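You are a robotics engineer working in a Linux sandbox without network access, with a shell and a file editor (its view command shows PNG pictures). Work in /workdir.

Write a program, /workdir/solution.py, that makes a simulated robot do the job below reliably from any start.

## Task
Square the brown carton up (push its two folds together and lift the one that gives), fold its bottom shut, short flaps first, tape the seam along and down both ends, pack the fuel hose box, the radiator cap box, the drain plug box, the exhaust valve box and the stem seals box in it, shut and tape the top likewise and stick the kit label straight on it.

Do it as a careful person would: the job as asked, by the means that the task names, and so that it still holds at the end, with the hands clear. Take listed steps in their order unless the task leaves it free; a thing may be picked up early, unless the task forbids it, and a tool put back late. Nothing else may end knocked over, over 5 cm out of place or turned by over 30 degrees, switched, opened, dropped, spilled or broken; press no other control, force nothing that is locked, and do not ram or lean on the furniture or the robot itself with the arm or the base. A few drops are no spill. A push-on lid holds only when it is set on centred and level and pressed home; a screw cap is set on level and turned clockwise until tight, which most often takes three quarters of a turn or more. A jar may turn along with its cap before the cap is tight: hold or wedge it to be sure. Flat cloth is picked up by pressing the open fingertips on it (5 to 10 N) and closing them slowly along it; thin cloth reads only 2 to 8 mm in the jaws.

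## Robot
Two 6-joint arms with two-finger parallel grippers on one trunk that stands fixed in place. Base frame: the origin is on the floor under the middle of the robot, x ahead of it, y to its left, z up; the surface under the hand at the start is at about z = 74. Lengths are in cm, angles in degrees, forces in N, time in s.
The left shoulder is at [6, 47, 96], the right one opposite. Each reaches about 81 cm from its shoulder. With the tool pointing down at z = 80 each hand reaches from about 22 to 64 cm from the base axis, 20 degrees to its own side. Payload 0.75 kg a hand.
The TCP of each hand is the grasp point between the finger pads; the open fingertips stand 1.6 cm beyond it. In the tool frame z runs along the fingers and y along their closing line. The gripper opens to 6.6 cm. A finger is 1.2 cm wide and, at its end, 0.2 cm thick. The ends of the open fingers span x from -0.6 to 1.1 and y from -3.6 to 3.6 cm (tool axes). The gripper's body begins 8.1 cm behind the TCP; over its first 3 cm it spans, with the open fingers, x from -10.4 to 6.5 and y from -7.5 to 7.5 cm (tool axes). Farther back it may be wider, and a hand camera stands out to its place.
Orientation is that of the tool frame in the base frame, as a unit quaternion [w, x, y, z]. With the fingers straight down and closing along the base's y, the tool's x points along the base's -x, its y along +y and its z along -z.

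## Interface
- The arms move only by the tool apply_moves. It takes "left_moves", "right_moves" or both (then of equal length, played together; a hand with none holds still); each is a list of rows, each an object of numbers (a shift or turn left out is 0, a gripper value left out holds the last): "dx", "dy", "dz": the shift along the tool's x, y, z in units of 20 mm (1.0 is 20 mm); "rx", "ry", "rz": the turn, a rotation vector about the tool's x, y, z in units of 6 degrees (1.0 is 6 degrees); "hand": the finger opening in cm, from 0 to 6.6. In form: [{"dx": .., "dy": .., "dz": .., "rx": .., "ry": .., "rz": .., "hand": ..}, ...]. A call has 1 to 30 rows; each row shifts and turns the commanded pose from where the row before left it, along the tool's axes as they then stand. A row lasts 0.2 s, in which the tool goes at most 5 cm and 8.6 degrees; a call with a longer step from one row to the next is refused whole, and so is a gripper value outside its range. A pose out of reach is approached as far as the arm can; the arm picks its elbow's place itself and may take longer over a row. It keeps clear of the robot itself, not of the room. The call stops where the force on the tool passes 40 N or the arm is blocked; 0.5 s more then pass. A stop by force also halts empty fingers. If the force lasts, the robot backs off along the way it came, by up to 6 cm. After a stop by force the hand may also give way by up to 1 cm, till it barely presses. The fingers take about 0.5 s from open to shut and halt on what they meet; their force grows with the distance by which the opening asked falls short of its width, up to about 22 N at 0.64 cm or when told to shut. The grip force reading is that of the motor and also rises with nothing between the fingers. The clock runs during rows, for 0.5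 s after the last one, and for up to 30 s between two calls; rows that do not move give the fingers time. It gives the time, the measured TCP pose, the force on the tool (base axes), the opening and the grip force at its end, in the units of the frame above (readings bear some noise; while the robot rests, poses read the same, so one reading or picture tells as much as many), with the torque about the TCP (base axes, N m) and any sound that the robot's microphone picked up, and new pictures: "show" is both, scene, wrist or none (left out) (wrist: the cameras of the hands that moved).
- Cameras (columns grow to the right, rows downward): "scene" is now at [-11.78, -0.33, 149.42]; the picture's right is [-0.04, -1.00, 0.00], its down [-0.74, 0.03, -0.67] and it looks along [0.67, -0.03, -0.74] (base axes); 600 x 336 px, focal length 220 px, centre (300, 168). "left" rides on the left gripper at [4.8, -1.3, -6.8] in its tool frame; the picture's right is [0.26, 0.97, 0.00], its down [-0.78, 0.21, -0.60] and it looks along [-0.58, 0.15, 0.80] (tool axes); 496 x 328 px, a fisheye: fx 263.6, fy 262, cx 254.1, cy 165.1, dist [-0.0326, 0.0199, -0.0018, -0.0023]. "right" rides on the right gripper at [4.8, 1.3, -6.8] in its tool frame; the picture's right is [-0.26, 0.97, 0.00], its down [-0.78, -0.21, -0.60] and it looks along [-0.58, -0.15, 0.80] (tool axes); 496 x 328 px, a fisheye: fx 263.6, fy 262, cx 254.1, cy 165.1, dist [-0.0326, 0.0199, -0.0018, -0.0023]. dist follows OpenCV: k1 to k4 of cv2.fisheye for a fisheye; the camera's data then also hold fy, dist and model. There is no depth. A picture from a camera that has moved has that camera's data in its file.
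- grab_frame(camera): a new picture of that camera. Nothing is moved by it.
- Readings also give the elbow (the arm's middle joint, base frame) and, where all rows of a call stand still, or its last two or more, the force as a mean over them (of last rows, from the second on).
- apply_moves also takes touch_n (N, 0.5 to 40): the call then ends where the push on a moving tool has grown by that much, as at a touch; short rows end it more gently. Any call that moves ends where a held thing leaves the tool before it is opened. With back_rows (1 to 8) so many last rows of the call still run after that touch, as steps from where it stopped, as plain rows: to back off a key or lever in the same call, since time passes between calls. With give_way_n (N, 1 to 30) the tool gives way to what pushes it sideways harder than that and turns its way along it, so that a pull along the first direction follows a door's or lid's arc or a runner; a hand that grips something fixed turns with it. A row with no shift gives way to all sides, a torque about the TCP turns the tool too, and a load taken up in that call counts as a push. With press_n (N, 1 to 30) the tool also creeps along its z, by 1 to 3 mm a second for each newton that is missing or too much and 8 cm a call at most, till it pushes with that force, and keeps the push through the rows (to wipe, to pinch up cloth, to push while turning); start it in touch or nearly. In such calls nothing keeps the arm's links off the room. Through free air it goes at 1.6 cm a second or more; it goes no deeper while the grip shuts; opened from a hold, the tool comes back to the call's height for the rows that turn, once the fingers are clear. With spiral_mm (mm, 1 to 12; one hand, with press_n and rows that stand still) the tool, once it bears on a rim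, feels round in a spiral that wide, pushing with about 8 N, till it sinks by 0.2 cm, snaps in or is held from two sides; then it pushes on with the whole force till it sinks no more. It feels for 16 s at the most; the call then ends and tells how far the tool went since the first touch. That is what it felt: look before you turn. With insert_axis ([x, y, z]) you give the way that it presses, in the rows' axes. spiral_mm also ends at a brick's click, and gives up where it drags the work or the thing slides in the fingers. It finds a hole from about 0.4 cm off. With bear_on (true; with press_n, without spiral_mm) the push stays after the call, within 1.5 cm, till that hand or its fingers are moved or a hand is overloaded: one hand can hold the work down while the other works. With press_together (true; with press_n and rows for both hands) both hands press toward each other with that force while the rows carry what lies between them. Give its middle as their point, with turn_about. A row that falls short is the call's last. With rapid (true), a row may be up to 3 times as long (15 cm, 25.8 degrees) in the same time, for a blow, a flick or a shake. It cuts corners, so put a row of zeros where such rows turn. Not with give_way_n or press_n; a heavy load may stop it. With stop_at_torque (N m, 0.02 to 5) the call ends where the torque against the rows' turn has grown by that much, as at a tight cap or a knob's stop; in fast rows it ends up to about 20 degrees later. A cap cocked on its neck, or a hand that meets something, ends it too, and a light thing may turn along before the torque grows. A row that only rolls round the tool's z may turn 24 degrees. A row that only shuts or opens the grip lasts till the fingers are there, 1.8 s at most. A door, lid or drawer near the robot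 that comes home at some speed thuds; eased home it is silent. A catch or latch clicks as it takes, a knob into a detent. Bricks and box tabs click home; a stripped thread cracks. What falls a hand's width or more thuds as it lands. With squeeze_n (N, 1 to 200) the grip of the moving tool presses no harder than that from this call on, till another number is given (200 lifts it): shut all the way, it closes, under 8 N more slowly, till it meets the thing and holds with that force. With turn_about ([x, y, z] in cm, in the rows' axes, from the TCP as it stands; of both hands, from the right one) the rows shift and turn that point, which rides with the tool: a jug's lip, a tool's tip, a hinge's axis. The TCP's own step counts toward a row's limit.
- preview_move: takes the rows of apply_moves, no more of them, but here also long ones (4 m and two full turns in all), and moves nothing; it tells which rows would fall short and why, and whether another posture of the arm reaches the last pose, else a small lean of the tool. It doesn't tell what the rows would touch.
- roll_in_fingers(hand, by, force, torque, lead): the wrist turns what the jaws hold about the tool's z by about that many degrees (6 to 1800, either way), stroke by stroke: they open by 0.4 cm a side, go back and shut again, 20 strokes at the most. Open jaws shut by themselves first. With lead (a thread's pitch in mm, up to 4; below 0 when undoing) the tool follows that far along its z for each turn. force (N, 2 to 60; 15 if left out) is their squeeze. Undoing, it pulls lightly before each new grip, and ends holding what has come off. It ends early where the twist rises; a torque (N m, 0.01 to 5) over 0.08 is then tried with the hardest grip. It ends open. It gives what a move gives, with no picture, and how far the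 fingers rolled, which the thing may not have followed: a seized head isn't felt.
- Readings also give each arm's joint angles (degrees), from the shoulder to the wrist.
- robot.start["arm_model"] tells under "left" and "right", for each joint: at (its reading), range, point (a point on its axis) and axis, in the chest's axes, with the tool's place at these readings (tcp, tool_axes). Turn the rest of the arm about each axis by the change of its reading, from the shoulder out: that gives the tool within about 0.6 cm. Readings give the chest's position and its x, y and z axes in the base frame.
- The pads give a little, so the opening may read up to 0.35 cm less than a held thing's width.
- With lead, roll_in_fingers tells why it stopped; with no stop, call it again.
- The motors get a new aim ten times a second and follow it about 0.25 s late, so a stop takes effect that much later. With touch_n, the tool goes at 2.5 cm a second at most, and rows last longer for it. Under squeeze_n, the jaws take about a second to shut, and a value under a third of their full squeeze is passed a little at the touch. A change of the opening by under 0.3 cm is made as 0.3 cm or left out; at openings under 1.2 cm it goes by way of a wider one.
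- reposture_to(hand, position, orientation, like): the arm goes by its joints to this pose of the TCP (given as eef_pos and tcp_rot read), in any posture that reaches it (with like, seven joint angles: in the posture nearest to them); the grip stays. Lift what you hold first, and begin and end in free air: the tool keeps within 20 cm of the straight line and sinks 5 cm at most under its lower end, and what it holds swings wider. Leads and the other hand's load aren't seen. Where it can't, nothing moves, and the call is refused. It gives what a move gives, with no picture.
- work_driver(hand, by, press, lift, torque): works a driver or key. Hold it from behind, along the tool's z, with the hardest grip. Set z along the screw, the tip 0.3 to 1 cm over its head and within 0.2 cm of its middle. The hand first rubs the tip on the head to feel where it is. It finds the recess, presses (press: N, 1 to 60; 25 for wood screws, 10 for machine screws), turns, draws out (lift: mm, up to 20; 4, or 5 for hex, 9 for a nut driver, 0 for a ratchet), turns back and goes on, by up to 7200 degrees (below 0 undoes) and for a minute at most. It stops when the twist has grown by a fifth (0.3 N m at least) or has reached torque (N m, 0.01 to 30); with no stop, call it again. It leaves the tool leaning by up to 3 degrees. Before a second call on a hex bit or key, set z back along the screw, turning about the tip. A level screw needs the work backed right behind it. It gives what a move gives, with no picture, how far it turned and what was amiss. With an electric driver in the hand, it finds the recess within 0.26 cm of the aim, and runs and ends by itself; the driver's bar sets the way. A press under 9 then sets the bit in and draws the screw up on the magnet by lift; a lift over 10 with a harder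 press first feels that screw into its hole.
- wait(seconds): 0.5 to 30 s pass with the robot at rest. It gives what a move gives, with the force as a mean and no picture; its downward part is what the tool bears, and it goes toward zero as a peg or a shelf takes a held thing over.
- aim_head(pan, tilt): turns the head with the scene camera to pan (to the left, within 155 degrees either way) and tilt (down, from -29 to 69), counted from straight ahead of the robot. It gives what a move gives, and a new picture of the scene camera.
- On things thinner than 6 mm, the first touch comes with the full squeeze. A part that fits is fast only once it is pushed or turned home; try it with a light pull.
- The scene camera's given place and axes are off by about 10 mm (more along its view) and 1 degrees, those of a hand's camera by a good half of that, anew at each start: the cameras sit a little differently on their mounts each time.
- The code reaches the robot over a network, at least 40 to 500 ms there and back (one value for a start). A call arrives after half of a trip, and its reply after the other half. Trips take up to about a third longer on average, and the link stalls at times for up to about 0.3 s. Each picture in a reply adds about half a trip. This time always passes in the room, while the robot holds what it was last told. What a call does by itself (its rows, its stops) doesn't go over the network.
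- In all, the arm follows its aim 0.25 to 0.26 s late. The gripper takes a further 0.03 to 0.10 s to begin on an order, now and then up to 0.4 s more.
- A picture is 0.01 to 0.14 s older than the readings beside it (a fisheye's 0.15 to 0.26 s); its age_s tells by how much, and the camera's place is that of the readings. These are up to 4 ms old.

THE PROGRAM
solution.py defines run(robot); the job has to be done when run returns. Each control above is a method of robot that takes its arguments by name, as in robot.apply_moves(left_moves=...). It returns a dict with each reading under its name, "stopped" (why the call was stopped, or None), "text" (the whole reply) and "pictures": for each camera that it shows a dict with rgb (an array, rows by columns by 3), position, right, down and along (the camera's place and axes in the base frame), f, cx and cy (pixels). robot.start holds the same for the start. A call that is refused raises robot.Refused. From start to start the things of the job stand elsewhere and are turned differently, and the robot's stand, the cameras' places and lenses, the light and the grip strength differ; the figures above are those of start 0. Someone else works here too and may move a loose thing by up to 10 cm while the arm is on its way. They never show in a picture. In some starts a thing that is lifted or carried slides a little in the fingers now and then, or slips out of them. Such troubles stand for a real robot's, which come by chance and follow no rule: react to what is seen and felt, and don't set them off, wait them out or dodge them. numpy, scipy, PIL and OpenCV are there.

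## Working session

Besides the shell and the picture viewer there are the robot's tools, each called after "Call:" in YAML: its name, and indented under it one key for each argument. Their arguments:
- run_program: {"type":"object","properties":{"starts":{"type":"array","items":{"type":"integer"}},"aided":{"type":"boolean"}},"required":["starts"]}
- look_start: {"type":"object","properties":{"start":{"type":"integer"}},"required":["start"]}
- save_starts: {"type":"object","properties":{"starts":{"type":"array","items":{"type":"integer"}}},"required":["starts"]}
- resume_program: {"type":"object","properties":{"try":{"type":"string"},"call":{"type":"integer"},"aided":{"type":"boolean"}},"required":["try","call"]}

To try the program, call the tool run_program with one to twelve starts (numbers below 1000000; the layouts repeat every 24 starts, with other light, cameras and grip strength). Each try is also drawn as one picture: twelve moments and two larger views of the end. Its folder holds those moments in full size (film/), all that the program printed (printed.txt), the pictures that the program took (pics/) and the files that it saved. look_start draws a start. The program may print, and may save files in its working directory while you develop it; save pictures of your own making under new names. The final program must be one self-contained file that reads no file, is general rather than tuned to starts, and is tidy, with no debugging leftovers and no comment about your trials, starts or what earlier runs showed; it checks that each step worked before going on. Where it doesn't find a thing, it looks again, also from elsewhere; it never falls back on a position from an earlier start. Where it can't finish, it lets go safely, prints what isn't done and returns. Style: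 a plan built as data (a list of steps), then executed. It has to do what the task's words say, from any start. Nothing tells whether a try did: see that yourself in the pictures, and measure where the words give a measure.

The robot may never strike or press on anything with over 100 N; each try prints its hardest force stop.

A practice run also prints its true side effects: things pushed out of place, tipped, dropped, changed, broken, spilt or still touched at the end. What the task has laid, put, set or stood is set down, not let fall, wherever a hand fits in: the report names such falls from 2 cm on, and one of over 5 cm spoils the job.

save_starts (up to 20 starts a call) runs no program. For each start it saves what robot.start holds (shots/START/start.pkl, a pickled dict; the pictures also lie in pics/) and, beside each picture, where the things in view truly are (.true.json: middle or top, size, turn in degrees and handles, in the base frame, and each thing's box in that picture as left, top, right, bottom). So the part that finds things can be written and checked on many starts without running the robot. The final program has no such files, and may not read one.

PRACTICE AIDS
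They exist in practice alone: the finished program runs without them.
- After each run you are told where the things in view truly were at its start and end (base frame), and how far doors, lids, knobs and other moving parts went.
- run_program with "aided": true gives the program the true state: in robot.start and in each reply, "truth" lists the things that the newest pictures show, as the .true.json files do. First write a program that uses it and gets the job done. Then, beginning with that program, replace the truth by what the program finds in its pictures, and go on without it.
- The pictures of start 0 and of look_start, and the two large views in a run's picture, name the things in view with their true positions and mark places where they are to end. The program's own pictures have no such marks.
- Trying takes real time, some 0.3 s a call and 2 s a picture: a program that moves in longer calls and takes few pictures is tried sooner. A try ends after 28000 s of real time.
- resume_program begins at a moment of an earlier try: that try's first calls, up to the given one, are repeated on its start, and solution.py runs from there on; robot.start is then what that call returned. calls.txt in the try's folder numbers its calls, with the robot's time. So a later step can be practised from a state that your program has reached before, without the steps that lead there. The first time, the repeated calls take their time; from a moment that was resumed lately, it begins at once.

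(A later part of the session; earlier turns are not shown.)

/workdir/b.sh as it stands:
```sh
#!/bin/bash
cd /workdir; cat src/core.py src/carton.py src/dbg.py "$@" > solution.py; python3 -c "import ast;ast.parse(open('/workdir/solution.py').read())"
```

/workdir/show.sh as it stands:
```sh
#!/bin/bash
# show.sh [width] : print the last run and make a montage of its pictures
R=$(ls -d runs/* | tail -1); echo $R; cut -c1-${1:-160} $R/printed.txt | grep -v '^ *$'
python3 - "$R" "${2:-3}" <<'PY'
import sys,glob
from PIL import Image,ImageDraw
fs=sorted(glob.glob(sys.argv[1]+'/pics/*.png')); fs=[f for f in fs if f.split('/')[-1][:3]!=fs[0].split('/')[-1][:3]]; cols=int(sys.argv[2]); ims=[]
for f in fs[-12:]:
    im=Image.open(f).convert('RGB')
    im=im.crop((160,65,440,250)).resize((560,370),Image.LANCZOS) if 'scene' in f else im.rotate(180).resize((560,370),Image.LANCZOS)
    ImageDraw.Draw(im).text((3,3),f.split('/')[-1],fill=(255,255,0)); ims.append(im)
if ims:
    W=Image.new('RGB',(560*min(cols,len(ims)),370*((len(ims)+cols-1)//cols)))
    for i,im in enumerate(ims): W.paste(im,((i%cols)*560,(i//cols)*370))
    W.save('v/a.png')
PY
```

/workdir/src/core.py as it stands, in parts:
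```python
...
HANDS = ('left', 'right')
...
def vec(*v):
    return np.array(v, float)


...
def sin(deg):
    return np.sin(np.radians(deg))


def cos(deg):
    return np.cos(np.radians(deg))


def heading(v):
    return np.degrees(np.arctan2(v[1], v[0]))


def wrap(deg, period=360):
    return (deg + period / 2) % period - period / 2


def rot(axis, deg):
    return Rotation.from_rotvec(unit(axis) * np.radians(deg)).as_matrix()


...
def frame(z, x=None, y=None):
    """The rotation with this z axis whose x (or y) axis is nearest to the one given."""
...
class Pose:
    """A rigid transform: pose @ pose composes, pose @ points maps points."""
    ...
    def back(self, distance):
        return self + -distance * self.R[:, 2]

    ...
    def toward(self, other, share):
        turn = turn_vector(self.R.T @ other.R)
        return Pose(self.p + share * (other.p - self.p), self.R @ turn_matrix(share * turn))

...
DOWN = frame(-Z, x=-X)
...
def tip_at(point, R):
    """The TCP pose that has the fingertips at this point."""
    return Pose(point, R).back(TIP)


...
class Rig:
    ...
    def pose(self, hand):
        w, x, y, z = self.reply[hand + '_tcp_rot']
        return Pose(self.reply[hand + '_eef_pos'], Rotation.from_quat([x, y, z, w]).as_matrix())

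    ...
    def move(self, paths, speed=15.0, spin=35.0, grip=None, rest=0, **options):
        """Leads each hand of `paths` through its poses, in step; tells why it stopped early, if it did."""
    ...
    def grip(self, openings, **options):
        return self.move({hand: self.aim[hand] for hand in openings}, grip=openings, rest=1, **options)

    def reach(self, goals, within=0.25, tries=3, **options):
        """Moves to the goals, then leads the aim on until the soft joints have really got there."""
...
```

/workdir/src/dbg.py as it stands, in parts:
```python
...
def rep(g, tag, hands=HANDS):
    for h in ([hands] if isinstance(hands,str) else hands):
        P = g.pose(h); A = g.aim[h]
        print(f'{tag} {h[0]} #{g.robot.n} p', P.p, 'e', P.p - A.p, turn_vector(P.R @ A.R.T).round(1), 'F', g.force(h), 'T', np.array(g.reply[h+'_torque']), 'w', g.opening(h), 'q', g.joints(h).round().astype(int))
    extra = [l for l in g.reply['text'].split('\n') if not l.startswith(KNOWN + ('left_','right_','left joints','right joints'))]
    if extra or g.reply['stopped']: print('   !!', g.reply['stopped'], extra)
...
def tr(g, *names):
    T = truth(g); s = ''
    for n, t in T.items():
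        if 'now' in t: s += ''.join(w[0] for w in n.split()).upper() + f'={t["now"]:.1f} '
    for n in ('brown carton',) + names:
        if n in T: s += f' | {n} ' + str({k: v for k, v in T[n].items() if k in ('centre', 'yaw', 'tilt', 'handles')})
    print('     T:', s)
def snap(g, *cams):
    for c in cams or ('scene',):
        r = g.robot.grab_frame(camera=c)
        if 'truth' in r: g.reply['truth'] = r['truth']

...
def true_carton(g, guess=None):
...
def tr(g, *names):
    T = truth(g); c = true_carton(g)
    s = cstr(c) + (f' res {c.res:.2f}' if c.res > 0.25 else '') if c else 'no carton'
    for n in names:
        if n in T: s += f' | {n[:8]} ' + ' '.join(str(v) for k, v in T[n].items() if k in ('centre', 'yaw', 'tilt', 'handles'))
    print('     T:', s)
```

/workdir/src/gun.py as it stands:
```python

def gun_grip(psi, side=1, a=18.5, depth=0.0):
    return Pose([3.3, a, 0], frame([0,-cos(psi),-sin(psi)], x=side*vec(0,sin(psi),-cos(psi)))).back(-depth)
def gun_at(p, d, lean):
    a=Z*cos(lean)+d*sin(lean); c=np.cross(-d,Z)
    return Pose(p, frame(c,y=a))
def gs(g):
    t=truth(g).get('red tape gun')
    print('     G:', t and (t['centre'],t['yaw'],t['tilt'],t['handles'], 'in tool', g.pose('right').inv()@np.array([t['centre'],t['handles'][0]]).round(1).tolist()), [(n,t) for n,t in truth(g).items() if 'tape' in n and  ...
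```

Call:
run_program:
  starts: [5]
  aided: true

```text
start 5: the program ran to its end; ended at 45 s after 25 calls; force stops 0; side effects: kit carton left is still touched; kit tape gun is still touched; picture: runs/022_start5/film.png
truly, at the start (base frame, cm): brown carton middle [38.5, 8.5, 74.2], turned -90.0 degrees; fuel hose box middle [31.5, 28.2, 76.0], turned 21.0 degrees; brown carton inside top [34.0, 8.5, 82.8], turned -90.0 degrees; radiator cap box middle [42.8, 32.2, 76.0], turned 180.0 degrees; drain plug box middle [57.0, 28.3, 75.3], turned -42.0 degrees; exhaust valve box middle [46.1, 44.4, 75.4], turned -96.0 degrees; stem seals box middle [26.6, 38.4, 75.1], turned 62.0 degrees; kit label middle [53.5, -40.5, 81.5], turned -90.0 degrees; brown carton back bottom flap middle [29.1, -8.5, 75.2], turned to 0.0 degrees (shut 90.0, open 0.0); brown carton back wall middle [38.5, -8.5, 75.2], turned to 178.0 degrees (shut 90.0, open 0.0); brown carton front bottom flap middle [29.1, 8.5, 74.2], turned to 0.0 degrees (shut 90.0, open 0.0); brown carton left bottom flap middle [29.5, 12.0, 74.9], turned to 0.0 degrees (shut 90.0, open 0.0); brown carton left wall middle [38.5, 12.0, 74.9], turned to 2.0 degrees (shut 90.0, open 0.0); brown carton back top flap middle [47.9, -8.5, 75.2], turned to 0.0 degrees (shut 90.0, open 0.0); brown carton front top flap middle [47.9, 8.5, 74.2], turned to 0.0 degrees (shut 90.0, open 0.0); brown carton left top flap middle [47.5, 12.0, 74.9], turned to 0.0 degrees (shut 90.0, open 0.0)
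truly, at the end (base frame, cm): brown carton middle [38.6, 8.4, 74.2], turned -90.0 degrees; fuel hose box middle [31.5, 28.2, 76.0], turned 21.0 degrees; brown carton inside top [34.1, 8.4, 82.8], turned -90.0 degrees; radiator cap box middle [42.8, 32.2, 76.0], turned 180.0 degrees; drain plug box middle [57.0, 28.3, 75.3], turned -42.0 degrees; exhaust valve box middle [46.1, 44.4, 75.4], turned -96.0 degrees; stem seals box middle [26.6, 38.4, 75.1], turned 62.0 degrees; kit label middle [53.5, -40.5, 81.5], turned -90.0 degrees; brown carton left wall middle [38.6, 11.9, 74.9], turned to 2.0 degrees (shut 90.0, open 0.0); red tape gun middle [37.0, -14.4, 97.9], turned -3.0 degrees; brown carton left bottom flap middle [29.6, 11.9, 74.9], turned to 0.0 degrees (shut 90.0, open 0.0); brown carton front bottom flap middle [29.2, 8.4, 74.2], turned to 0.0 degrees (shut 90.0, open 0.0); brown carton left top flap middle [47.6, 11.9, 74.9], turned to 0.0 degrees (shut 90.0, open 0.0); brown carton front top flap middle [48.0, 8.4, 74.2], turned to 0.0 degrees (shut 90.0, open 0.0); brown carton back wall middle [38.6, -8.6, 75.2], turned to 178.0 degrees (shut 90.0, open 0.0); brown carton back bottom flap middle [29.2, -8.6, 75.2], turned to 0.0 degrees (shut 90.0, open 0.0)
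truly, parts that move: brown carton back bottom flap turns from 90 (shut) to 0 (open) degrees: 0 at the start, 0 to 0 on the way, 0 at the end; brown carton back wall turns from 90 (shut) to 0 (open) degrees: 178 at the start, 178 to 178 on the way, 178 at the end; brown carton front bottom flap turns from 90 (shut) to 0 (open) degrees: 0 at the start, 0 to 0 on the way, 0 at the end; brown carton left bottom flap turns from 90 (shut) to 0 (open) degrees: 0 at the start, 0 to 0 on the way, 0 at the end; brown carton left wall turns from 90 (shut) to 0 (open) degrees: 2 at the start, 2 to 2 on the way, 2 at the end; brown carton back top flap turns from 90 (shut) to 0 (open) degrees: 0 at the start, 0 to 0 on the way, 0 at the end; brown carton front top flap turns from 90 (shut) to 0 (open) degrees: 0 at the start, 0 to 0 on the way, 0 at the end; brown carton left top flap turns from 90 (shut) to 0 (open) degrees: 0 at the start, 0 to 0 on the way, 0 at the end
```

```bash
cd /workdir && ./show.sh 400
```

```text
runs/022_start5
above r #3 p [ 31.56 -48.91  83.36] e [-0.21  0.66 -0.1 ] [ 1.5 -0.3  0.5] F [-3.5  2.6  1.1] T [-0.07 -0.03 -0.09] w 6.6 q [ -28   12  134   37   59 -144]
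at r #5 p [ 31.77 -44.22  76.8 ] e [0.41 0.5  0.16] [ 1.4 -0.9  0. ] F [ 1.1 -0.8  1.1] T [ 0.11  0.04 -0.02] w 6.6 q [ -19   23  138   51   45 -154]
grip r #6 p [ 31.74 -44.24  76.77] e [0.38 0.48 0.13] [ 1.3 -0.8 -0.1] F [ 2.3 -0.2 -0.2] T [ 0.17 -0.13 -0.04] w 2.21 q [ -19   23  138   51   45 -154]
     G: ([29.7, -39.6, 76.9], 90.0, 0, [[31.4, -49.0, 76.9]], 'in tool', array([[-3.87,  2.04,  2.56],
       [ 3.81,  0.34, -2.85]])) []
lift r #8 p [ 31.39 -44.32  93.92] e [-0.31  0.08 -0.98] [ 1.7  1.3 -0. ] F [-0.2  0.  -8.7] T [-0.27 -0.2  -0.12] w 2.18 q [ -20   -7  130   35   75 -124]
     G: ([29.1, -40.2, 93.4], 92.0, 8, [[31.2, -49.5, 94.2]], 'in tool', array([[-2.96,  2.28,  2.92],
       [ 3.99,  0.2 , -3.31]])) []
tilt 30 r #10 p [ 34.5  -15.44 102.57] e [-0.17 -0.44 -0.22] [ 0.3  0.4 -0.2] F [-4.2 -4.1 -5.7] T [0.22 0.09 0.01] w 2.18 q [ 46  -2 102   6  56 120]
     G: ([37.8, -17.3, 99.4], -57.0, 58, [[33.1, -12.9, 106.4]], 'in tool', array([[-3.48,  1.88,  2.96],
       [ 3.82,  0.22, -2.91]])) []
tilt 0 r #12 p [ 34.69 -15.   101.71] e [ 0.02  0.   -1.08] [-0.5  2.   0.2] F [ 4.9  3.8 -5. ] T [-0.07  0.2   0.1 ] w 2.18 q [ 34  -6 120  56  37  78]
     G: ([37.1, -14.5, 97.9], -3.0, 88, [[32.8, -14.4, 106.4]], 'in tool', array([[-2.95,  1.12,  3.26],
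       [ 4.18, -0.34, -2.88]])) []
tilt -15 r #14 p [ 34.71 -15.06 102.91] e [ 0.04 -0.06  0.12] [0.3 0.2 0.2] F [ 1.6  1.2 -2. ] T [-0.18  0.11 -0.1 ] w 2.18 q [ 30  -6 128  90  41  47]
     G: ([36.9, -13.2, 99.7], 42.0, 105, [[32.4, -15.7, 107.7]], 'in tool', array([[-2.49,  0.85,  3.41],
       [ 4.42, -0.55, -2.98]])) []
tilt -30 r #16 p [ 34.54 -15.08 103.06] e [-0.13 -0.08  0.27] [0.4 0.4 0.1] F [-0.2  0.8 -0.9] T [-0.23  0.16 -0.02] w 2.18 q [ 28  -2 134 113  55  27]
     G: ([36.6, -12.4, 100.5], 60.0, 121, [[32.3, -17.0, 107.6]], 'in tool', array([[-2.39,  0.74,  3.42],
       [ 4.46, -0.47, -3.03]])) []
tilt -45 r #18 p [ 34.58 -15.04 103.1 ] e [-0.09 -0.04  0.31] [0.4 0.3 0.3] F [ 1.6 -0.1 -0.9] T [-0.33  0.22 -0.01] w 2.18 q [ 28   7 137 127  73  15]
     G: ([36.6, -11.8, 101.3], 69.0, 137, [[32.3, -18.1, 107.0]], 'in tool', array([[-2.4 ,  0.71,  3.4 ],
       [ 4.48, -0.5 , -3.07]])) []
tilt 0 r #20 p [ 34.45 -15.34 101.1 ] e [-0.22 -0.34 -1.69] [-1.   2.5 -0. ] F [ 1.  -0.8 -6.9] T [0.02 0.26 0.08] w 2.18 q [ 34  -6 122  57  37  78]
     G: ([36.8, -14.8, 97.3], -5.0, 88, [[32.6, -14.7, 105.8]], 'in tool', array([[-2.87,  1.1 ,  3.29],
       [ 4.18, -0.35, -2.89]])) []
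tilt 80 r #22 p [ 34.45 -15.06 102.75] e [-0.22 -0.06 -0.04] [ 1.   0.6 -0.2] F [-4.4 -6.5 -6.4] T [0.31 0.16 0.07] w 2.18 q [ 60  24  68 -26 105 128]
     G: ([37.9, -18.4, 102.7], -72.0, 9, [[33.3, -10.1, 103.8]], 'in tool', array([[-3.62,  2.14,  2.33],
       [ 3.84,  0.62, -3.44]])) []
tilt 0 r #24 p [ 34.65 -14.93 101.71] e [-0.02  0.07 -1.08] [-0.3  2.1  0.1] F [ 5.2  3.8 -4.5] T [-0.02  0.21  0.08] w 2.18 q [ 35  -6 120  57  37  78]
     G: ([37.0, -14.4, 97.9], -3.0, 88, [[32.7, -14.4, 106.4]], 'in tool', array([[-2.92,  1.06,  3.26],
       [ 4.16, -0.41, -2.94]])) []
END call 25                                                                                                                                                                                                                                                                                                                                                                                                     
```

View /workdir/v/a.png

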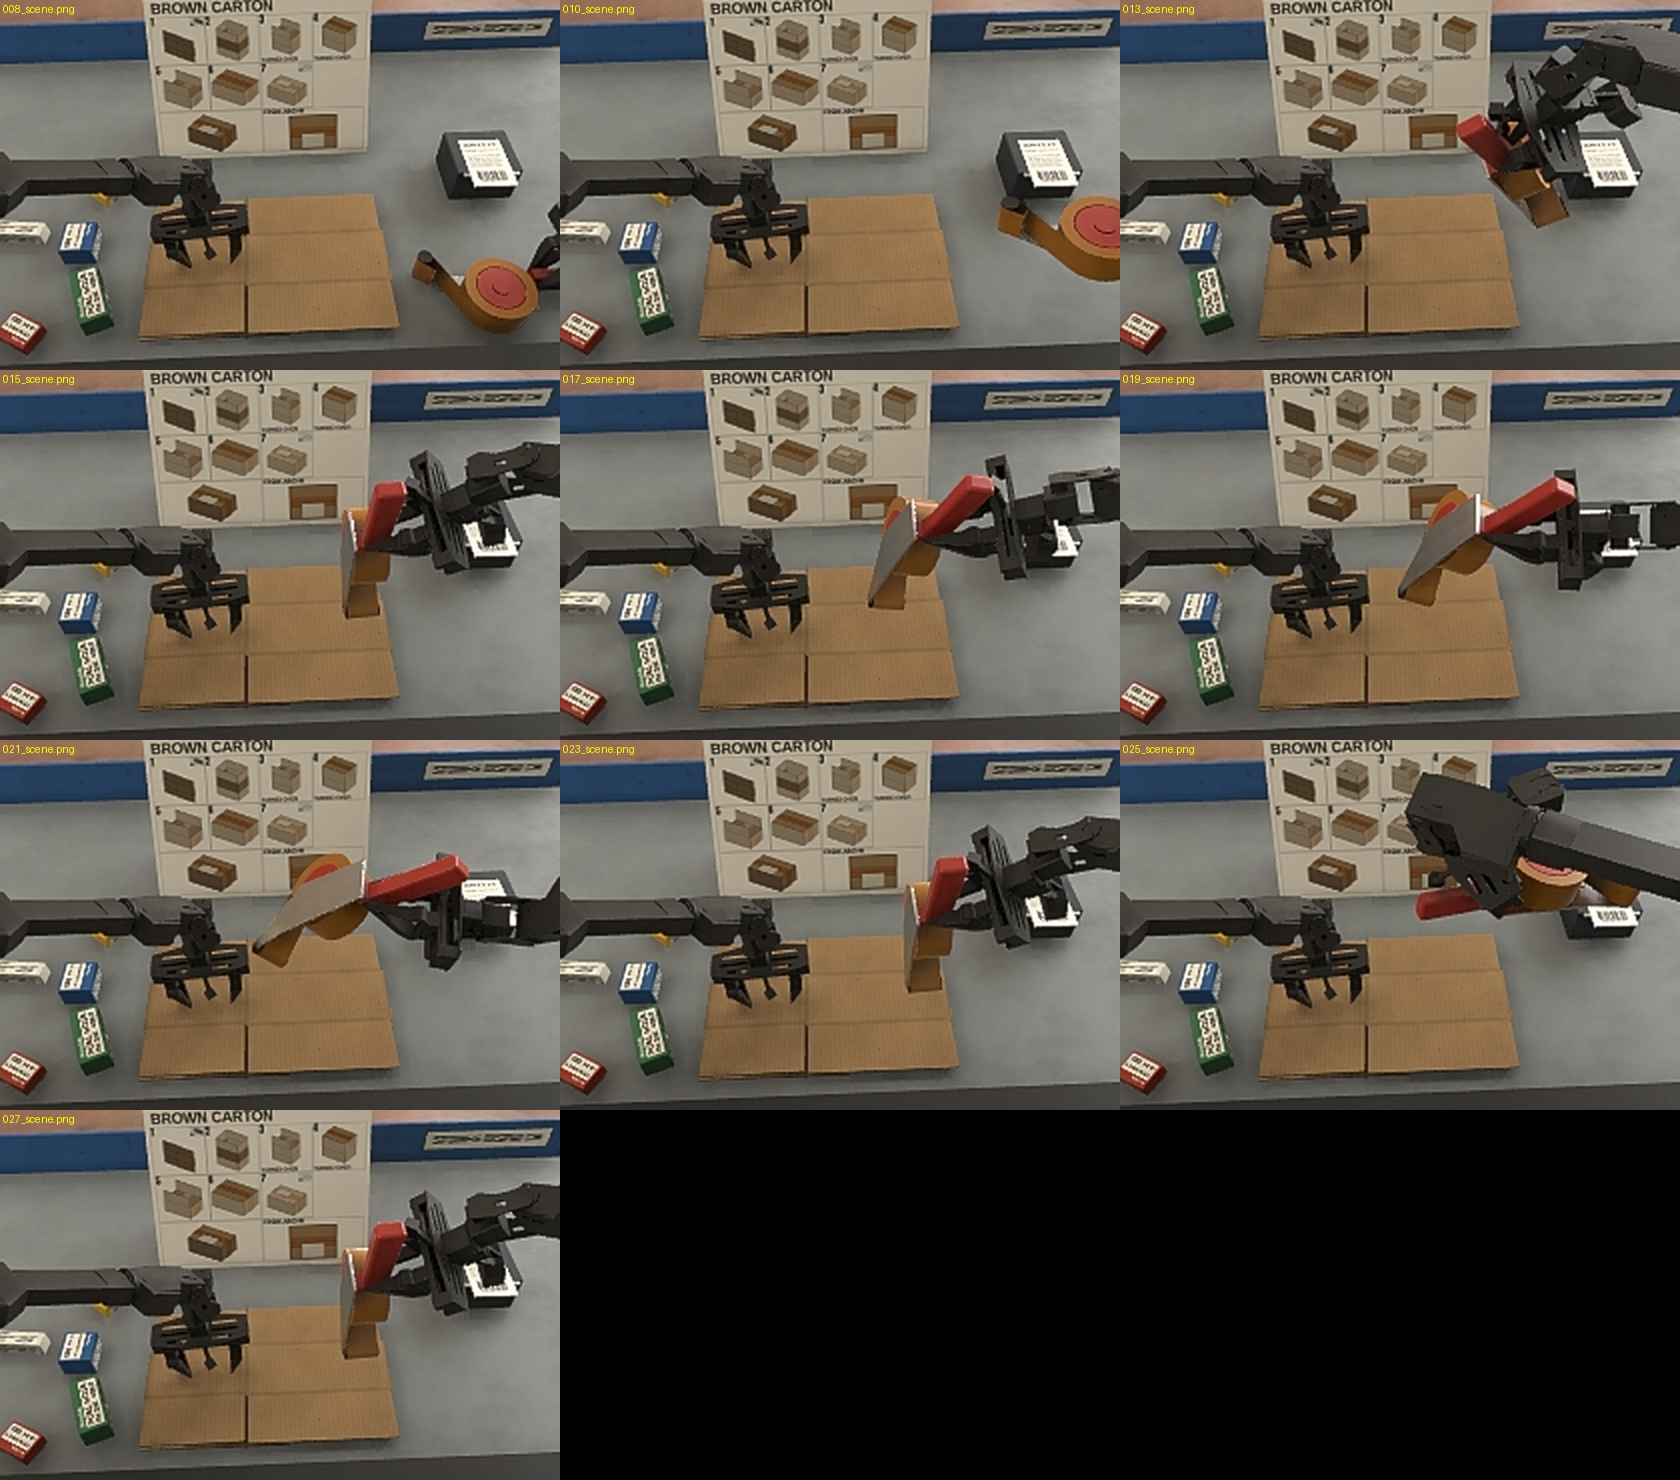

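```bash
cd /workdir && cat > src/e2.py <<'EOF'
def main(g, mem):
    h='right'
    RL=frame([0,-sin(35),-cos(35)],x=Y)
    g.move({'left':[Pose([38,10,85],DOWN),tip_at([38,7,80],RL),tip_at([38,7,73.6],RL)]})
    K=gun_grip(49,1,18.8)
    def P(x,z,lean): return gun_at([x,-10,75.4+1.25+z],-X,lean)@K
    g.move({h:P(49,4,35)}); rep(g,'above',h); snap(g,'left'); gs(g)
    for x,z,l in [(49,0,35),(49,-0.8,35),(44,-0.8,35),(36,-0.8,35),(30,4,35),(27,4,35),(27,-0.5,35),(27,-0.5,0),(27,0,-30),(26,5,-55),(24,10,-55)]:
        g.move({h:P(x,z,l)},speed=6); rep(g,f'{x,z,l}',h); snap(g,'left'); gs(g); tr(g)
EOF
./b.sh src/gun.py src/e2.py
```

```text
(no output)
```

Call:
resume_program:
  try: "022_start5"
  call: 24
  aided: true

```text
start 5: the program ran to its end; ended at 59 s after 11 calls; force stops 0; side effects: kit carton left is still touched; kit tape gun is still touched; picture: runs/023_start5/film.png
truly, at the start (base frame, cm): brown carton middle [38.5, 8.5, 74.2], turned -90.0 degrees; fuel hose box middle [31.5, 28.2, 76.0], turned 21.0 degrees; brown carton inside top [34.0, 8.5, 82.8], turned -90.0 degrees; radiator cap box middle [42.8, 32.2, 76.0], turned 180.0 degrees; drain plug box middle [57.0, 28.3, 75.3], turned -42.0 degrees; exhaust valve box middle [46.1, 44.4, 75.4], turned -96.0 degrees; stem seals box middle [26.6, 38.4, 75.1], turned 62.0 degrees; kit label middle [53.5, -40.5, 81.5], turned -90.0 degrees; brown carton back bottom flap middle [29.1, -8.5, 75.2], turned to 0.0 degrees (shut 90.0, open 0.0); brown carton back wall middle [38.5, -8.5, 75.2], turned to 178.0 degrees (shut 90.0, open 0.0); brown carton front bottom flap middle [29.1, 8.5, 74.2], turned to 0.0 degrees (shut 90.0, open 0.0); brown carton left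 bottom flap middle [29.5, 12.0, 74.9], turned to 0.0 degrees (shut 90.0, open 0.0); brown carton left wall middle [38.5, 12.0, 74.9], turned to 2.0 degrees (shut 90.0, open 0.0); brown carton back top flap middle [47.9, -8.5, 75.2], turned to 0.0 degrees (shut 90.0, open 0.0); brown carton front top flap middle [47.9, 8.5, 74.2], turned to 0.0 degrees (shut 90.0, open 0.0); brown carton left top flap middle [47.5, 12.0, 74.9], turned to 0.0 degrees (shut 90.0, open 0.0)
truly, at the end (base frame, cm): fuel hose box middle [31.5, 28.2, 76.0], turned 21.0 degrees; brown carton inside top [34.4, 7.9, 82.8], turned -90.0 degrees; radiator cap box middle [42.8, 32.2, 76.0], turned 180.0 degrees; drain plug box middle [57.0, 28.3, 75.3], turned -42.0 degrees; exhaust valve box middle [46.1, 44.4, 75.4], turned -96.0 degrees; stem seals box middle [26.6, 38.4, 75.1], turned 62.0 degrees; kit label middle [53.5, -40.5, 81.5], turned -90.0 degrees; brown carton left wall middle [38.9, 11.5, 74.9], turned to 2.0 degrees (shut 90.0, open 0.0); red tape gun middle [31.7, -8.5, 91.0], turned 5.0 degrees; brown carton left top flap middle [47.9, 11.5, 74.9], turned to 0.0 degrees (shut 90.0, open 0.0); brown carton front bottom flap middle [29.5, 7.9, 74.2], turned to 0.0 degrees (shut 90.0, open 0.0); brown carton left bottom flap middle [29.9, 11.4, 74.9], turned to 0.0 degrees (shut 90.0, open 0.0); brown carton back wall middle [39.0, -9.0, 75.2], turned to 178.0 degrees (shut 90.0, open 0.0); brown carton back bottom flap middle [29.6, -9.1, 75.2], turned to 0.0 degrees (shut 90.0, open 0.0); brown carton back top flap middle [48.4, -9.0, 75.1], turned to 0.4 degrees (shut 90.0, open 0.0); leaflet middle [73.9, 0.0, 87.3], turned -90.0 degrees
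truly, parts that move: brown carton back bottom flap turns from 90 (shut) to 0 (open) degrees: 0 at the start, 0 to 0 on the way, 0 at the end; brown carton back wall turns from 90 (shut) to 0 (open) degrees: 178 at the start, 178 to 178 on the way, 178 at the end; brown carton front bottom flap turns from 90 (shut) to 0 (open) degrees: 0 at the start, 0 to 0 on the way, 0 at the end; brown carton left bottom flap turns from 90 (shut) to 0 (open) degrees: 0 at the start, 0 to 0 on the way, 0 at the end; brown carton left wall turns from 90 (shut) to 0 (open) degrees: 2 at the start, 2 to 2 on the way, 2 at the end; brown carton back top flap turns from 90 (shut) to 0 (open) degrees: 0 at the start, 0 to 0.4 on the way, 0.4 at the end; brown carton front top flap turns from 90 (shut) to 0 (open) degrees: 0 at the start, 0 to 0 on the way, 0 at the end; brown carton left top flap turns from 90 (shut) to 0 (open) degrees: 0 at the start, 0 to 0 on the way, 0 at the end
```

```bash
cd /workdir && ./show.sh 200 | grep -v '^       \['
```

```text
runs/023_start5
resumed (np.float64(0.049999999999998934), 25, '../022_start5/state2.pkl')
above r #27 p [ 40.43 -10.43  97.78] e [-0.49 -0.43 -0.16] [ 0.5  1.1 -0.2] F [-2.7 -3.9 -3.4] T [0.   0.21 0.15] w 2.18 q [ 38   7 116  85  22  39]
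     G: ([43.5, -9.1, 95.2], 4.0, 91, [[37.0, -9.6, 102.1]], 'in tool', array([[-2.05,  1.1 ,  3.53],
(49, 0, 35) r #29 p [ 41.07 -10.07  94.47] e [ 0.15 -0.07  0.53] [ 0.8  0.2 -0.5] F [ 0.6  0.4 -1.9] T [-0.09  0.17 -0.04] w 2.18 q [ 38  12 118 103  22  20]
     G: ([44.2, -8.6, 92.1], 5.0, 92, [[37.6, -9.2, 98.9]], 'in tool', array([[-1.86,  1.2 ,  3.56],
     T: p [38.92 -0.54 74.71] u [-0.01  1.   -0.  ] w [1.   0.01 0.  ] sq 2.0 bot[f0 b0 l0] top[f0 b0 l0]
(49, -0.8, 35) r #31 p [ 41.11 -10.08  93.59] e [ 0.19 -0.08  0.45] [ 0.7  0.4 -0.5] F [ 1.4  0.3 -2.9] T [-0.12  0.17 -0.07] w 2.18 q [ 38  13 118 107  22  16]
     G: ([44.2, -8.6, 91.3], 5.0, 92, [[37.6, -9.1, 98.1]], 'in tool', array([[-1.78,  1.22,  3.51],
     T: p [38.94 -0.55 74.71] u [-0.01  1.   -0.  ] w [ 1.    0.01 -0.  ] sq 2.0 bot[f0 b0 l0] top[f0 b0 l0]
(44, -0.8, 35) r #33 p [36.15 -9.86 92.98] e [ 0.23  0.14 -0.16] [ 0.1 -0.3  0.5] F [ 4.3  3.6 -0.2] T [ 0.02 -0.32  0.08] w 2.18 q [ 44   8 126 123  20   2]
     G: ([39.4, -8.4, 91.0], 5.0, 91, [[32.6, -9.0, 97.7]], 'in tool', array([[-1.71,  1.52,  3.38],
     T: p [38.94 -0.55 74.71] u [-0.01  1.   -0.  ] w [ 1.    0.01 -0.  ] sq 2.0 bot[f0 b0 l0] top[f0 b0 l0]
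(36, -0.8, 35) r #35 p [28.15 -9.92 92.67] e [ 0.23  0.08 -0.47] [-0.3  0.2 -0. ] F [ 4.6  4.6 -4.2] T [ 0.06 -0.08  0.04] w 2.18 q [ 56   1 137 158  16 -26]
     G: ([31.7, -8.5, 91.0], 5.0, 92, [[24.9, -9.0, 97.6]], 'in tool', array([[-1.62,  1.97,  3.3 ],
     T: p [38.94 -0.55 74.71] u [-0.01  1.   -0.  ] w [ 1.    0.01 -0.  ] sq 2.0 bot[f0 b0 l0] top[f0 b0 l0]
TROUBLE the right hand cannot reach [ 24. -10.  96.] [ 63.41  -7.37 138.91 179.52   9.03 -42.42]
END call 36                                                                                                                                                                                             
```

View /workdir/v/a.png

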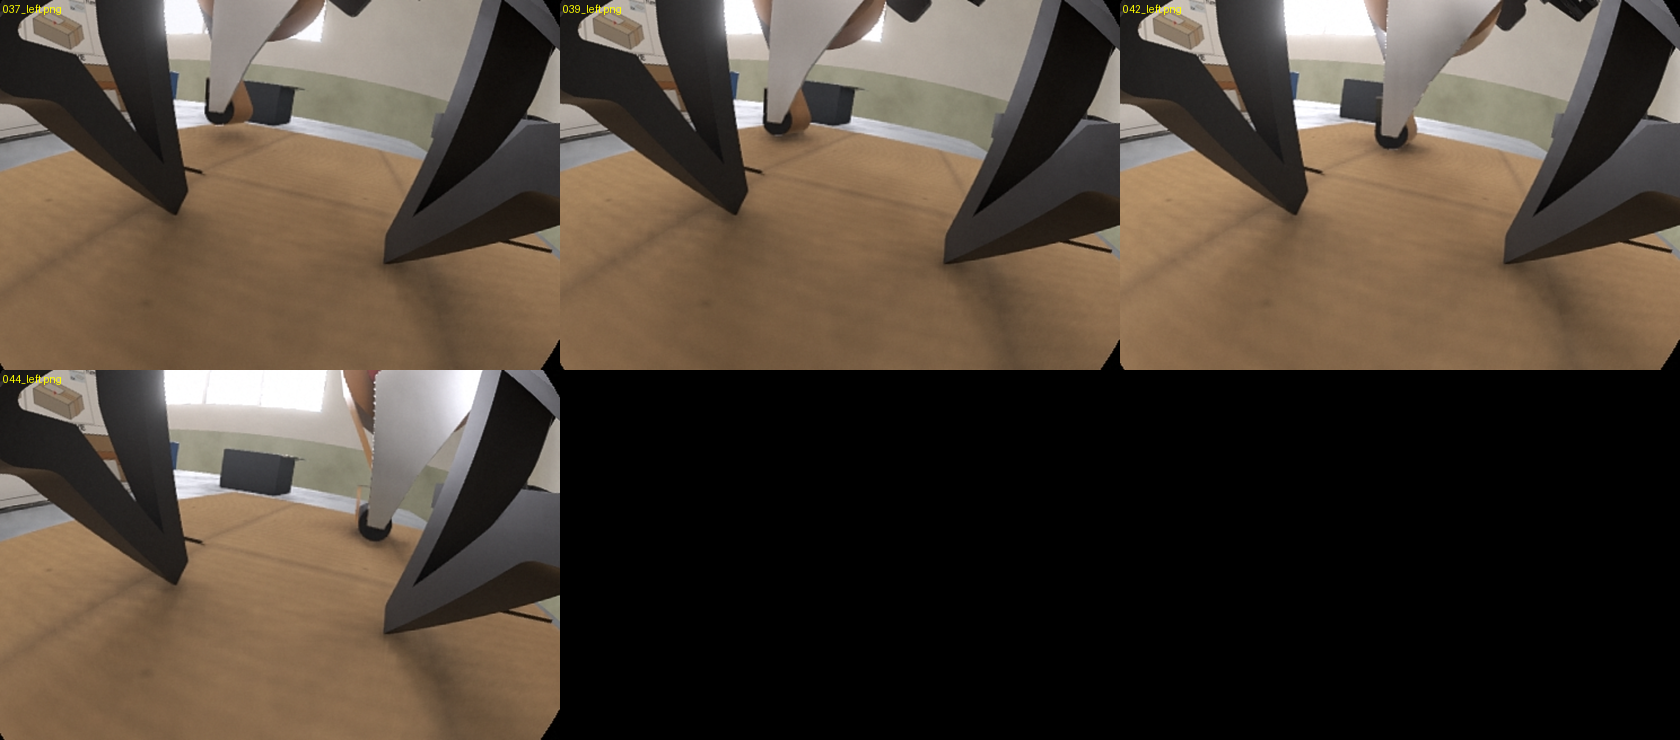

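```bash
cd /workdir && cat > src/e2.py <<'EOF'
def main(g, mem):
    h='right'
    RL=frame([0,-sin(35),-cos(35)],x=Y)
    g.move({'left':[Pose([38,10,85],DOWN),tip_at([43,7,80],RL),tip_at([43,7,73.6],RL)]})
    K=gun_grip(49,1,18.8)
    def P(x,z,lean): return gun_at([x,-10,75.4+1.25+z],-X,lean)@K
    g.move({h:P(49,4,35)})
    for x,z,l in [(49,-2.5,35),(49,-3.3,35),(46,-2.8,35),(42,-2.6,35),(38,3,35),(36,3,35),(36,-2,35),(36,-1.5,0),(36,0,-30),(35,5,-55),(32,10,-55)]:
        g.move({h:P(x,z,l)},speed=6); rep(g,f'{x,z,l}',h); snap(g,'left'); gs(g)
    snap(g); tr(g)
EOF
./b.sh src/gun.py src/e2.py
```

```text
(no output)
```

Call:
resume_program:
  try: "022_start5"
  call: 24
  aided: true

```text
start 5: the program ran to its end; ended at 69 s after 20 calls; force stops 0; side effects: kit carton left is still touched; kit carton left top is still touched; kit tape gun is still touched; picture: runs/024_start5/film.png
truly, at the start (base frame, cm): brown carton middle [38.5, 8.5, 74.2], turned -90.0 degrees; fuel hose box middle [31.5, 28.2, 76.0], turned 21.0 degrees; brown carton inside top [34.0, 8.5, 82.8], turned -90.0 degrees; radiator cap box middle [42.8, 32.2, 76.0], turned 180.0 degrees; drain plug box middle [57.0, 28.3, 75.3], turned -42.0 degrees; exhaust valve box middle [46.1, 44.4, 75.4], turned -96.0 degrees; stem seals box middle [26.6, 38.4, 75.1], turned 62.0 degrees; kit label middle [53.5, -40.5, 81.5], turned -90.0 degrees; brown carton back bottom flap middle [29.1, -8.5, 75.2], turned to 0.0 degrees (shut 90.0, open 0.0); brown carton back wall middle [38.5, -8.5, 75.2], turned to 178.0 degrees (shut 90.0, open 0.0); brown carton front bottom flap middle [29.1, 8.5, 74.2], turned to 0.0 degrees (shut 90.0, open 0.0); brown carton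 left bottom flap middle [29.5, 12.0, 74.9], turned to 0.0 degrees (shut 90.0, open 0.0); brown carton left wall middle [38.5, 12.0, 74.9], turned to 2.0 degrees (shut 90.0, open 0.0); brown carton back top flap middle [47.9, -8.5, 75.2], turned to 0.0 degrees (shut 90.0, open 0.0); brown carton front top flap middle [47.9, 8.5, 74.2], turned to 0.0 degrees (shut 90.0, open 0.0); brown carton left top flap middle [47.5, 12.0, 74.9], turned to 0.0 degrees (shut 90.0, open 0.0)
truly, at the end (base frame, cm): fuel hose box middle [31.5, 28.2, 76.0], turned 21.0 degrees; brown carton inside top [34.6, 7.9, 82.8], turned -90.0 degrees; radiator cap box middle [42.8, 32.2, 76.0], turned 180.0 degrees; drain plug box middle [57.0, 28.3, 75.3], turned -42.0 degrees; exhaust valve box middle [46.1, 44.4, 75.4], turned -96.0 degrees; stem seals box middle [26.6, 38.4, 75.1], turned 62.0 degrees; kit label middle [53.5, -40.5, 81.5], turned -90.0 degrees; brown carton front top flap middle [48.4, 7.9, 74.2], turned to 0.0 degrees (shut 90.0, open 0.0); brown carton left top flap middle [48.0, 11.4, 74.8], turned to 0.3 degrees (shut 90.0, open 0.0); red tape gun middle [47.0, -10.2, 86.4], turned -172.0 degrees; brown carton left wall middle [39.0, 11.4, 74.9], turned to 2.0 degrees (shut 90.0, open 0.0); brown carton left bottom flap middle [30.0, 11.4, 74.9], turned to 0.0 degrees (shut 90.0, open 0.0); brown carton front bottom flap middle [29.6, 7.9, 74.2], turned to 0.0 degrees (shut 90.0, open 0.0); brown carton back top flap middle [48.4, -9.1, 75.1], turned to 0.4 degrees (shut 90.0, open 0.0); brown carton back wall middle [39.0, -9.1, 75.2], turned to 178.0 degrees (shut 90.0, open 0.0); brown carton back bottom flap middle [29.6, -9.1, 75.2], turned to 0.0 degrees (shut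 90.0, open 0.0)
truly, parts that move: brown carton back bottom flap turns from 90 (shut) to 0 (open) degrees: 0 at the start, 0 to 0 on the way, 0 at the end; brown carton back wall turns from 90 (shut) to 0 (open) degrees: 178 at the start, 178 to 178 on the way, 178 at the end; brown carton front bottom flap turns from 90 (shut) to 0 (open) degrees: 0 at the start, 0 to 0 on the way, 0 at the end; brown carton left bottom flap turns from 90 (shut) to 0 (open) degrees: 0 at the start, 0 to 0 on the way, 0 at the end; brown carton left wall turns from 90 (shut) to 0 (open) degrees: 2 at the start, 2 to 2 on the way, 2 at the end; brown carton back top flap turns from 90 (shut) to 0 (open) degrees: 0 at the start, 0 to 0.5 on the way, 0.4 at the end; brown carton front top flap turns from 90 (shut) to 0 (open) degrees: 0 at the start, 0 to 0 on the way, 0 at the end; brown carton left top flap turns from 90 (shut) to 0 (open) degrees: 0 at the start, 0 to 0.3 on the way, 0.3 at the end
```

```bash
cd /workdir && ./show.sh 200 | grep -v '^       \['
```

```text
runs/024_start5
resumed (np.float64(0.049999999999998934), 25, '../022_start5/state2.pkl')
(49, -2.5, 35) r #28 p [41.24 -9.85 92.9 ] e [0.32 0.15 1.46] [ 1.2 -1.6 -0. ] F [0.3 0.4 3.6] T [-0.26 -0.26 -0.08] w 2.18 q [ 38  14 119 114  23   7]
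     G: ([44.5, -8.3, 90.9], 6.0, 92, [[37.6, -9.0, 97.5]], 'in tool', array([[-1.71,  1.41,  3.48],
(49, -3.3, 35) r #30 p [41.21 -9.69 92.57] e [0.29 0.31 1.93] [ 1.6 -2.5  0.6] F [0.2 0.5 8.1] T [-0.14 -0.52 -0.13] w 2.18 q [ 39  15 119 118  24   3]
     G: ([44.5, -8.1, 90.8], 6.0, 92, [[37.4, -8.7, 97.1]], 'in tool', array([[-1.62,  1.52,  3.4 ],
(46, -2.8, 35) r #32 p [38.35 -9.7  91.91] e [0.43 0.3  0.77] [ 0.7 -2.   0.9] F [4.3 3.5 3.3] T [ 0.05 -0.84  0.06] w 2.24 q [ 42  13 124 125  23  -4]
     G: ([41.7, -8.2, 90.4], 4.0, 90, [[34.2, -8.7, 96.3]], 'in tool', array([[-1.52,  1.78,  3.21],
(42, -2.6, 35) r #34 p [34.39 -9.74 91.82] e [0.47 0.26 0.48] [ 0.6 -1.7  0.8] F [5.  2.7 1.3] T [ 0.04 -0.71  0.08] w 2.24 q [ 47   9 130 138  22 -13]
     G: ([37.8, -8.2, 90.5], 4.0, 90, [[30.4, -8.7, 96.3]], 'in tool', array([[-1.39,  1.95,  3.16],
(38, 3, 35) r #36 p [ 29.96 -10.03  95.92] e [ 0.04 -0.03 -1.02] [-0.4  1.2 -0.7] F [ 4.6  3.5 -6.9] T [0.06 0.22 0.1 ] w 2.18 q [ 53  -3 133 126  11   6]
     G: ([33.2, -8.8, 93.9], 0.0, 89, [[26.5, -8.9, 100.7]], 'in tool', array([[-1.78,  1.56,  3.24],
(36, 3, 35) r #38 p [27.98 -9.93 96.05] e [ 0.06  0.07 -0.89] [-0.5  1.1 -0.6] F [ 4.   5.  -5.7] T [0.1  0.2  0.08] w 2.18 q [ 57  -4 135 139   9  -5]
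     G: ([31.4, -8.7, 94.1], 1.0, 90, [[24.7, -8.8, 100.9]], 'in tool', array([[-1.8 ,  1.75,  3.27],
(36, -2, 35) r #40 p [27.84 -9.91 92.55] e [-0.08  0.09  0.61] [ 0.8  0.1 -0.3] F [ 1.   0.6 -0.2] T [-0.19  0.17 -0.04] w 2.18 q [ 57   1 138 162  18 -29]
     G: ([31.5, -8.6, 91.0], 3.0, 91, [[24.6, -8.9, 97.5]], 'in tool', array([[-1.69,  2.1 ,  3.2 ],
(36, -1.5, 0) r #42 p [38.95 -9.85 94.79] e [-0.35  0.15  0.84] [ 1.2  0.1 -0.6] F [-4.8 -1.3  2.5] T [ 0.16  0.25 -0.11] w 2.18 q [ 34  16 106  63  46  82]
     G: ([40.0, -9.4, 90.5], -149.0, 89, [[38.7, -9.3, 99.9]], 'in tool', array([[-3.  ,  1.05,  3.1 ],
(36, 0, -30) r #44 p [ 47.93 -10.15  91.07] e [-0.33 -0.15 -0.21] [0.2 0.  0.3] F [-7.8 -3.9 -4.4] T [ 0.01 -0.12 -0.11] w 2.18 q [ 24  44  67  58  78 110]
     G: ([47.0, -10.2, 86.4], -172.0, 87, [[50.6, -9.6, 95.2]], 'in tool', array([[-3.44,  1.53,  2.91],
TROUBLE the right hand cannot reach [ 52. -10.  90.] None
END call 45                                                                                                                                                                                             
```

View /workdir/v/a.png

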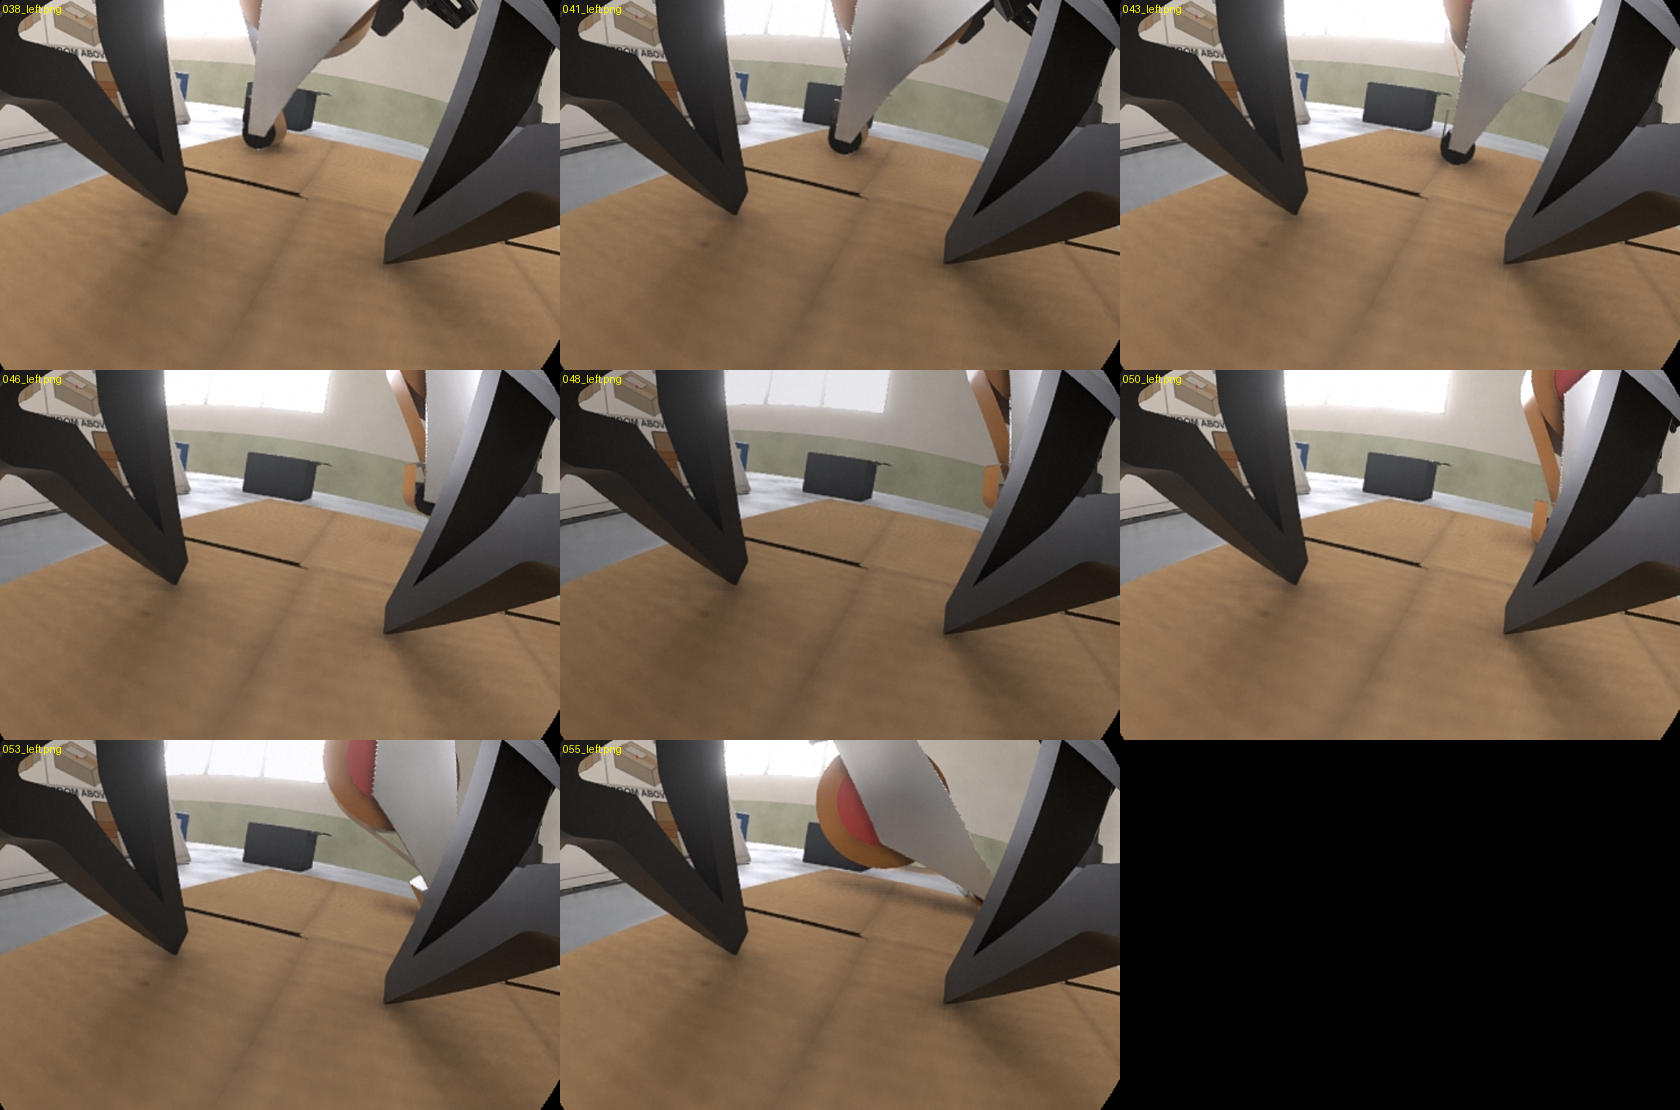

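```bash
cd /workdir && cat > src/e2.py <<'EOF'
def topframe(g):
    snap(g); c=true_carton(g); tr(g)
    return Pose(c.pose.p+5.08*Z,rot(Z,wrap(heading(c.pose.R[:,0]),180)))
def main(g, mem):
    g.robot.n=127
    g.move({h:g.aim[h]+vec(0,s*8,12) for h,s in zip(HANDS,(1,-1))})
    snap(g); c=true_carton(g); tr(g)
    K0=Pose(c.pose.p+5.08*Z,rot(Z,heading(-c.pose.R[:,0])))
    P=Pose([0,-8.67,6],frame(-Z,x=-X))
    g.move({'left':Pose([30,30,105],DOWN)})
    g.reach({'right':[(K0@P).back(8),K0@P]},grip={'right':5}); g.grip({'right':0}); rep(g,'pinch','right')
    K=Pose([37,-3,92.7])
    g.move({'right':[K0.toward(K,s)@P for s in (.25,.5,.75,1)]}); rep(g,'turned','right'); 
    g.grip({'right':5}); g.move({'right':[g.aim['right']+8*Z,g.aim['right']+vec(0,-15,8)]})
    K=topframe(g)
    RH=rot(X,-18)@frame([sin(30),0,-cos(30)],x=Y)
    def F(s,a,r=6.8,off=0.5,t=55,x=0):
        return K@tip_at([x,s*(8.67-r*sin(a)+off*cos(a)),r*cos(a)+off*sin(a)],frame([0,-s*sin(t),-cos(t)],x=[0,-s*cos(t),sin(t)]))
    g.move({'left':K@tip_at([2.6,1.5,13],RH),'right':F(-1,0,off=5)},grip={'left':6.6,'right':4})
    g.reach({'left':[K@tip_at([2.6,1.5,3],RH),K@tip_at([2.4,1.5,-2.6],RH)]},speed=8); rep(g,'hold','left'); snap(g); tr(g)
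    g.move({'right':[F(-1,a) for a in (0,15,30,45)]},speed=8); rep(g,'f45','right'); snap(g); tr(g)
    g.move({'right':F(-1,55)})
    g.move({'left':K@tip_at([2.6,2.5,13],RH)}); snap(g); tr(g)
    g.move({'right':[F(-1,a) for a in (70,85,100)]},speed=8); rep(g,'f100','right')
    K=topframe(g)
    g.move({'left':[F(1,0,off=6)+6*Z,F(1,0,off=6)]},grip={'left':4}); rep(g,'l','left')
    g.move({'left':[F(1,a) for a in (0,15,30,45,60,80,100)]},speed=8); rep(g,'f100'); snap(g); tr(g)
EOF
./b.sh src/gun.py src/e2.py
```

```text
(no output)
```

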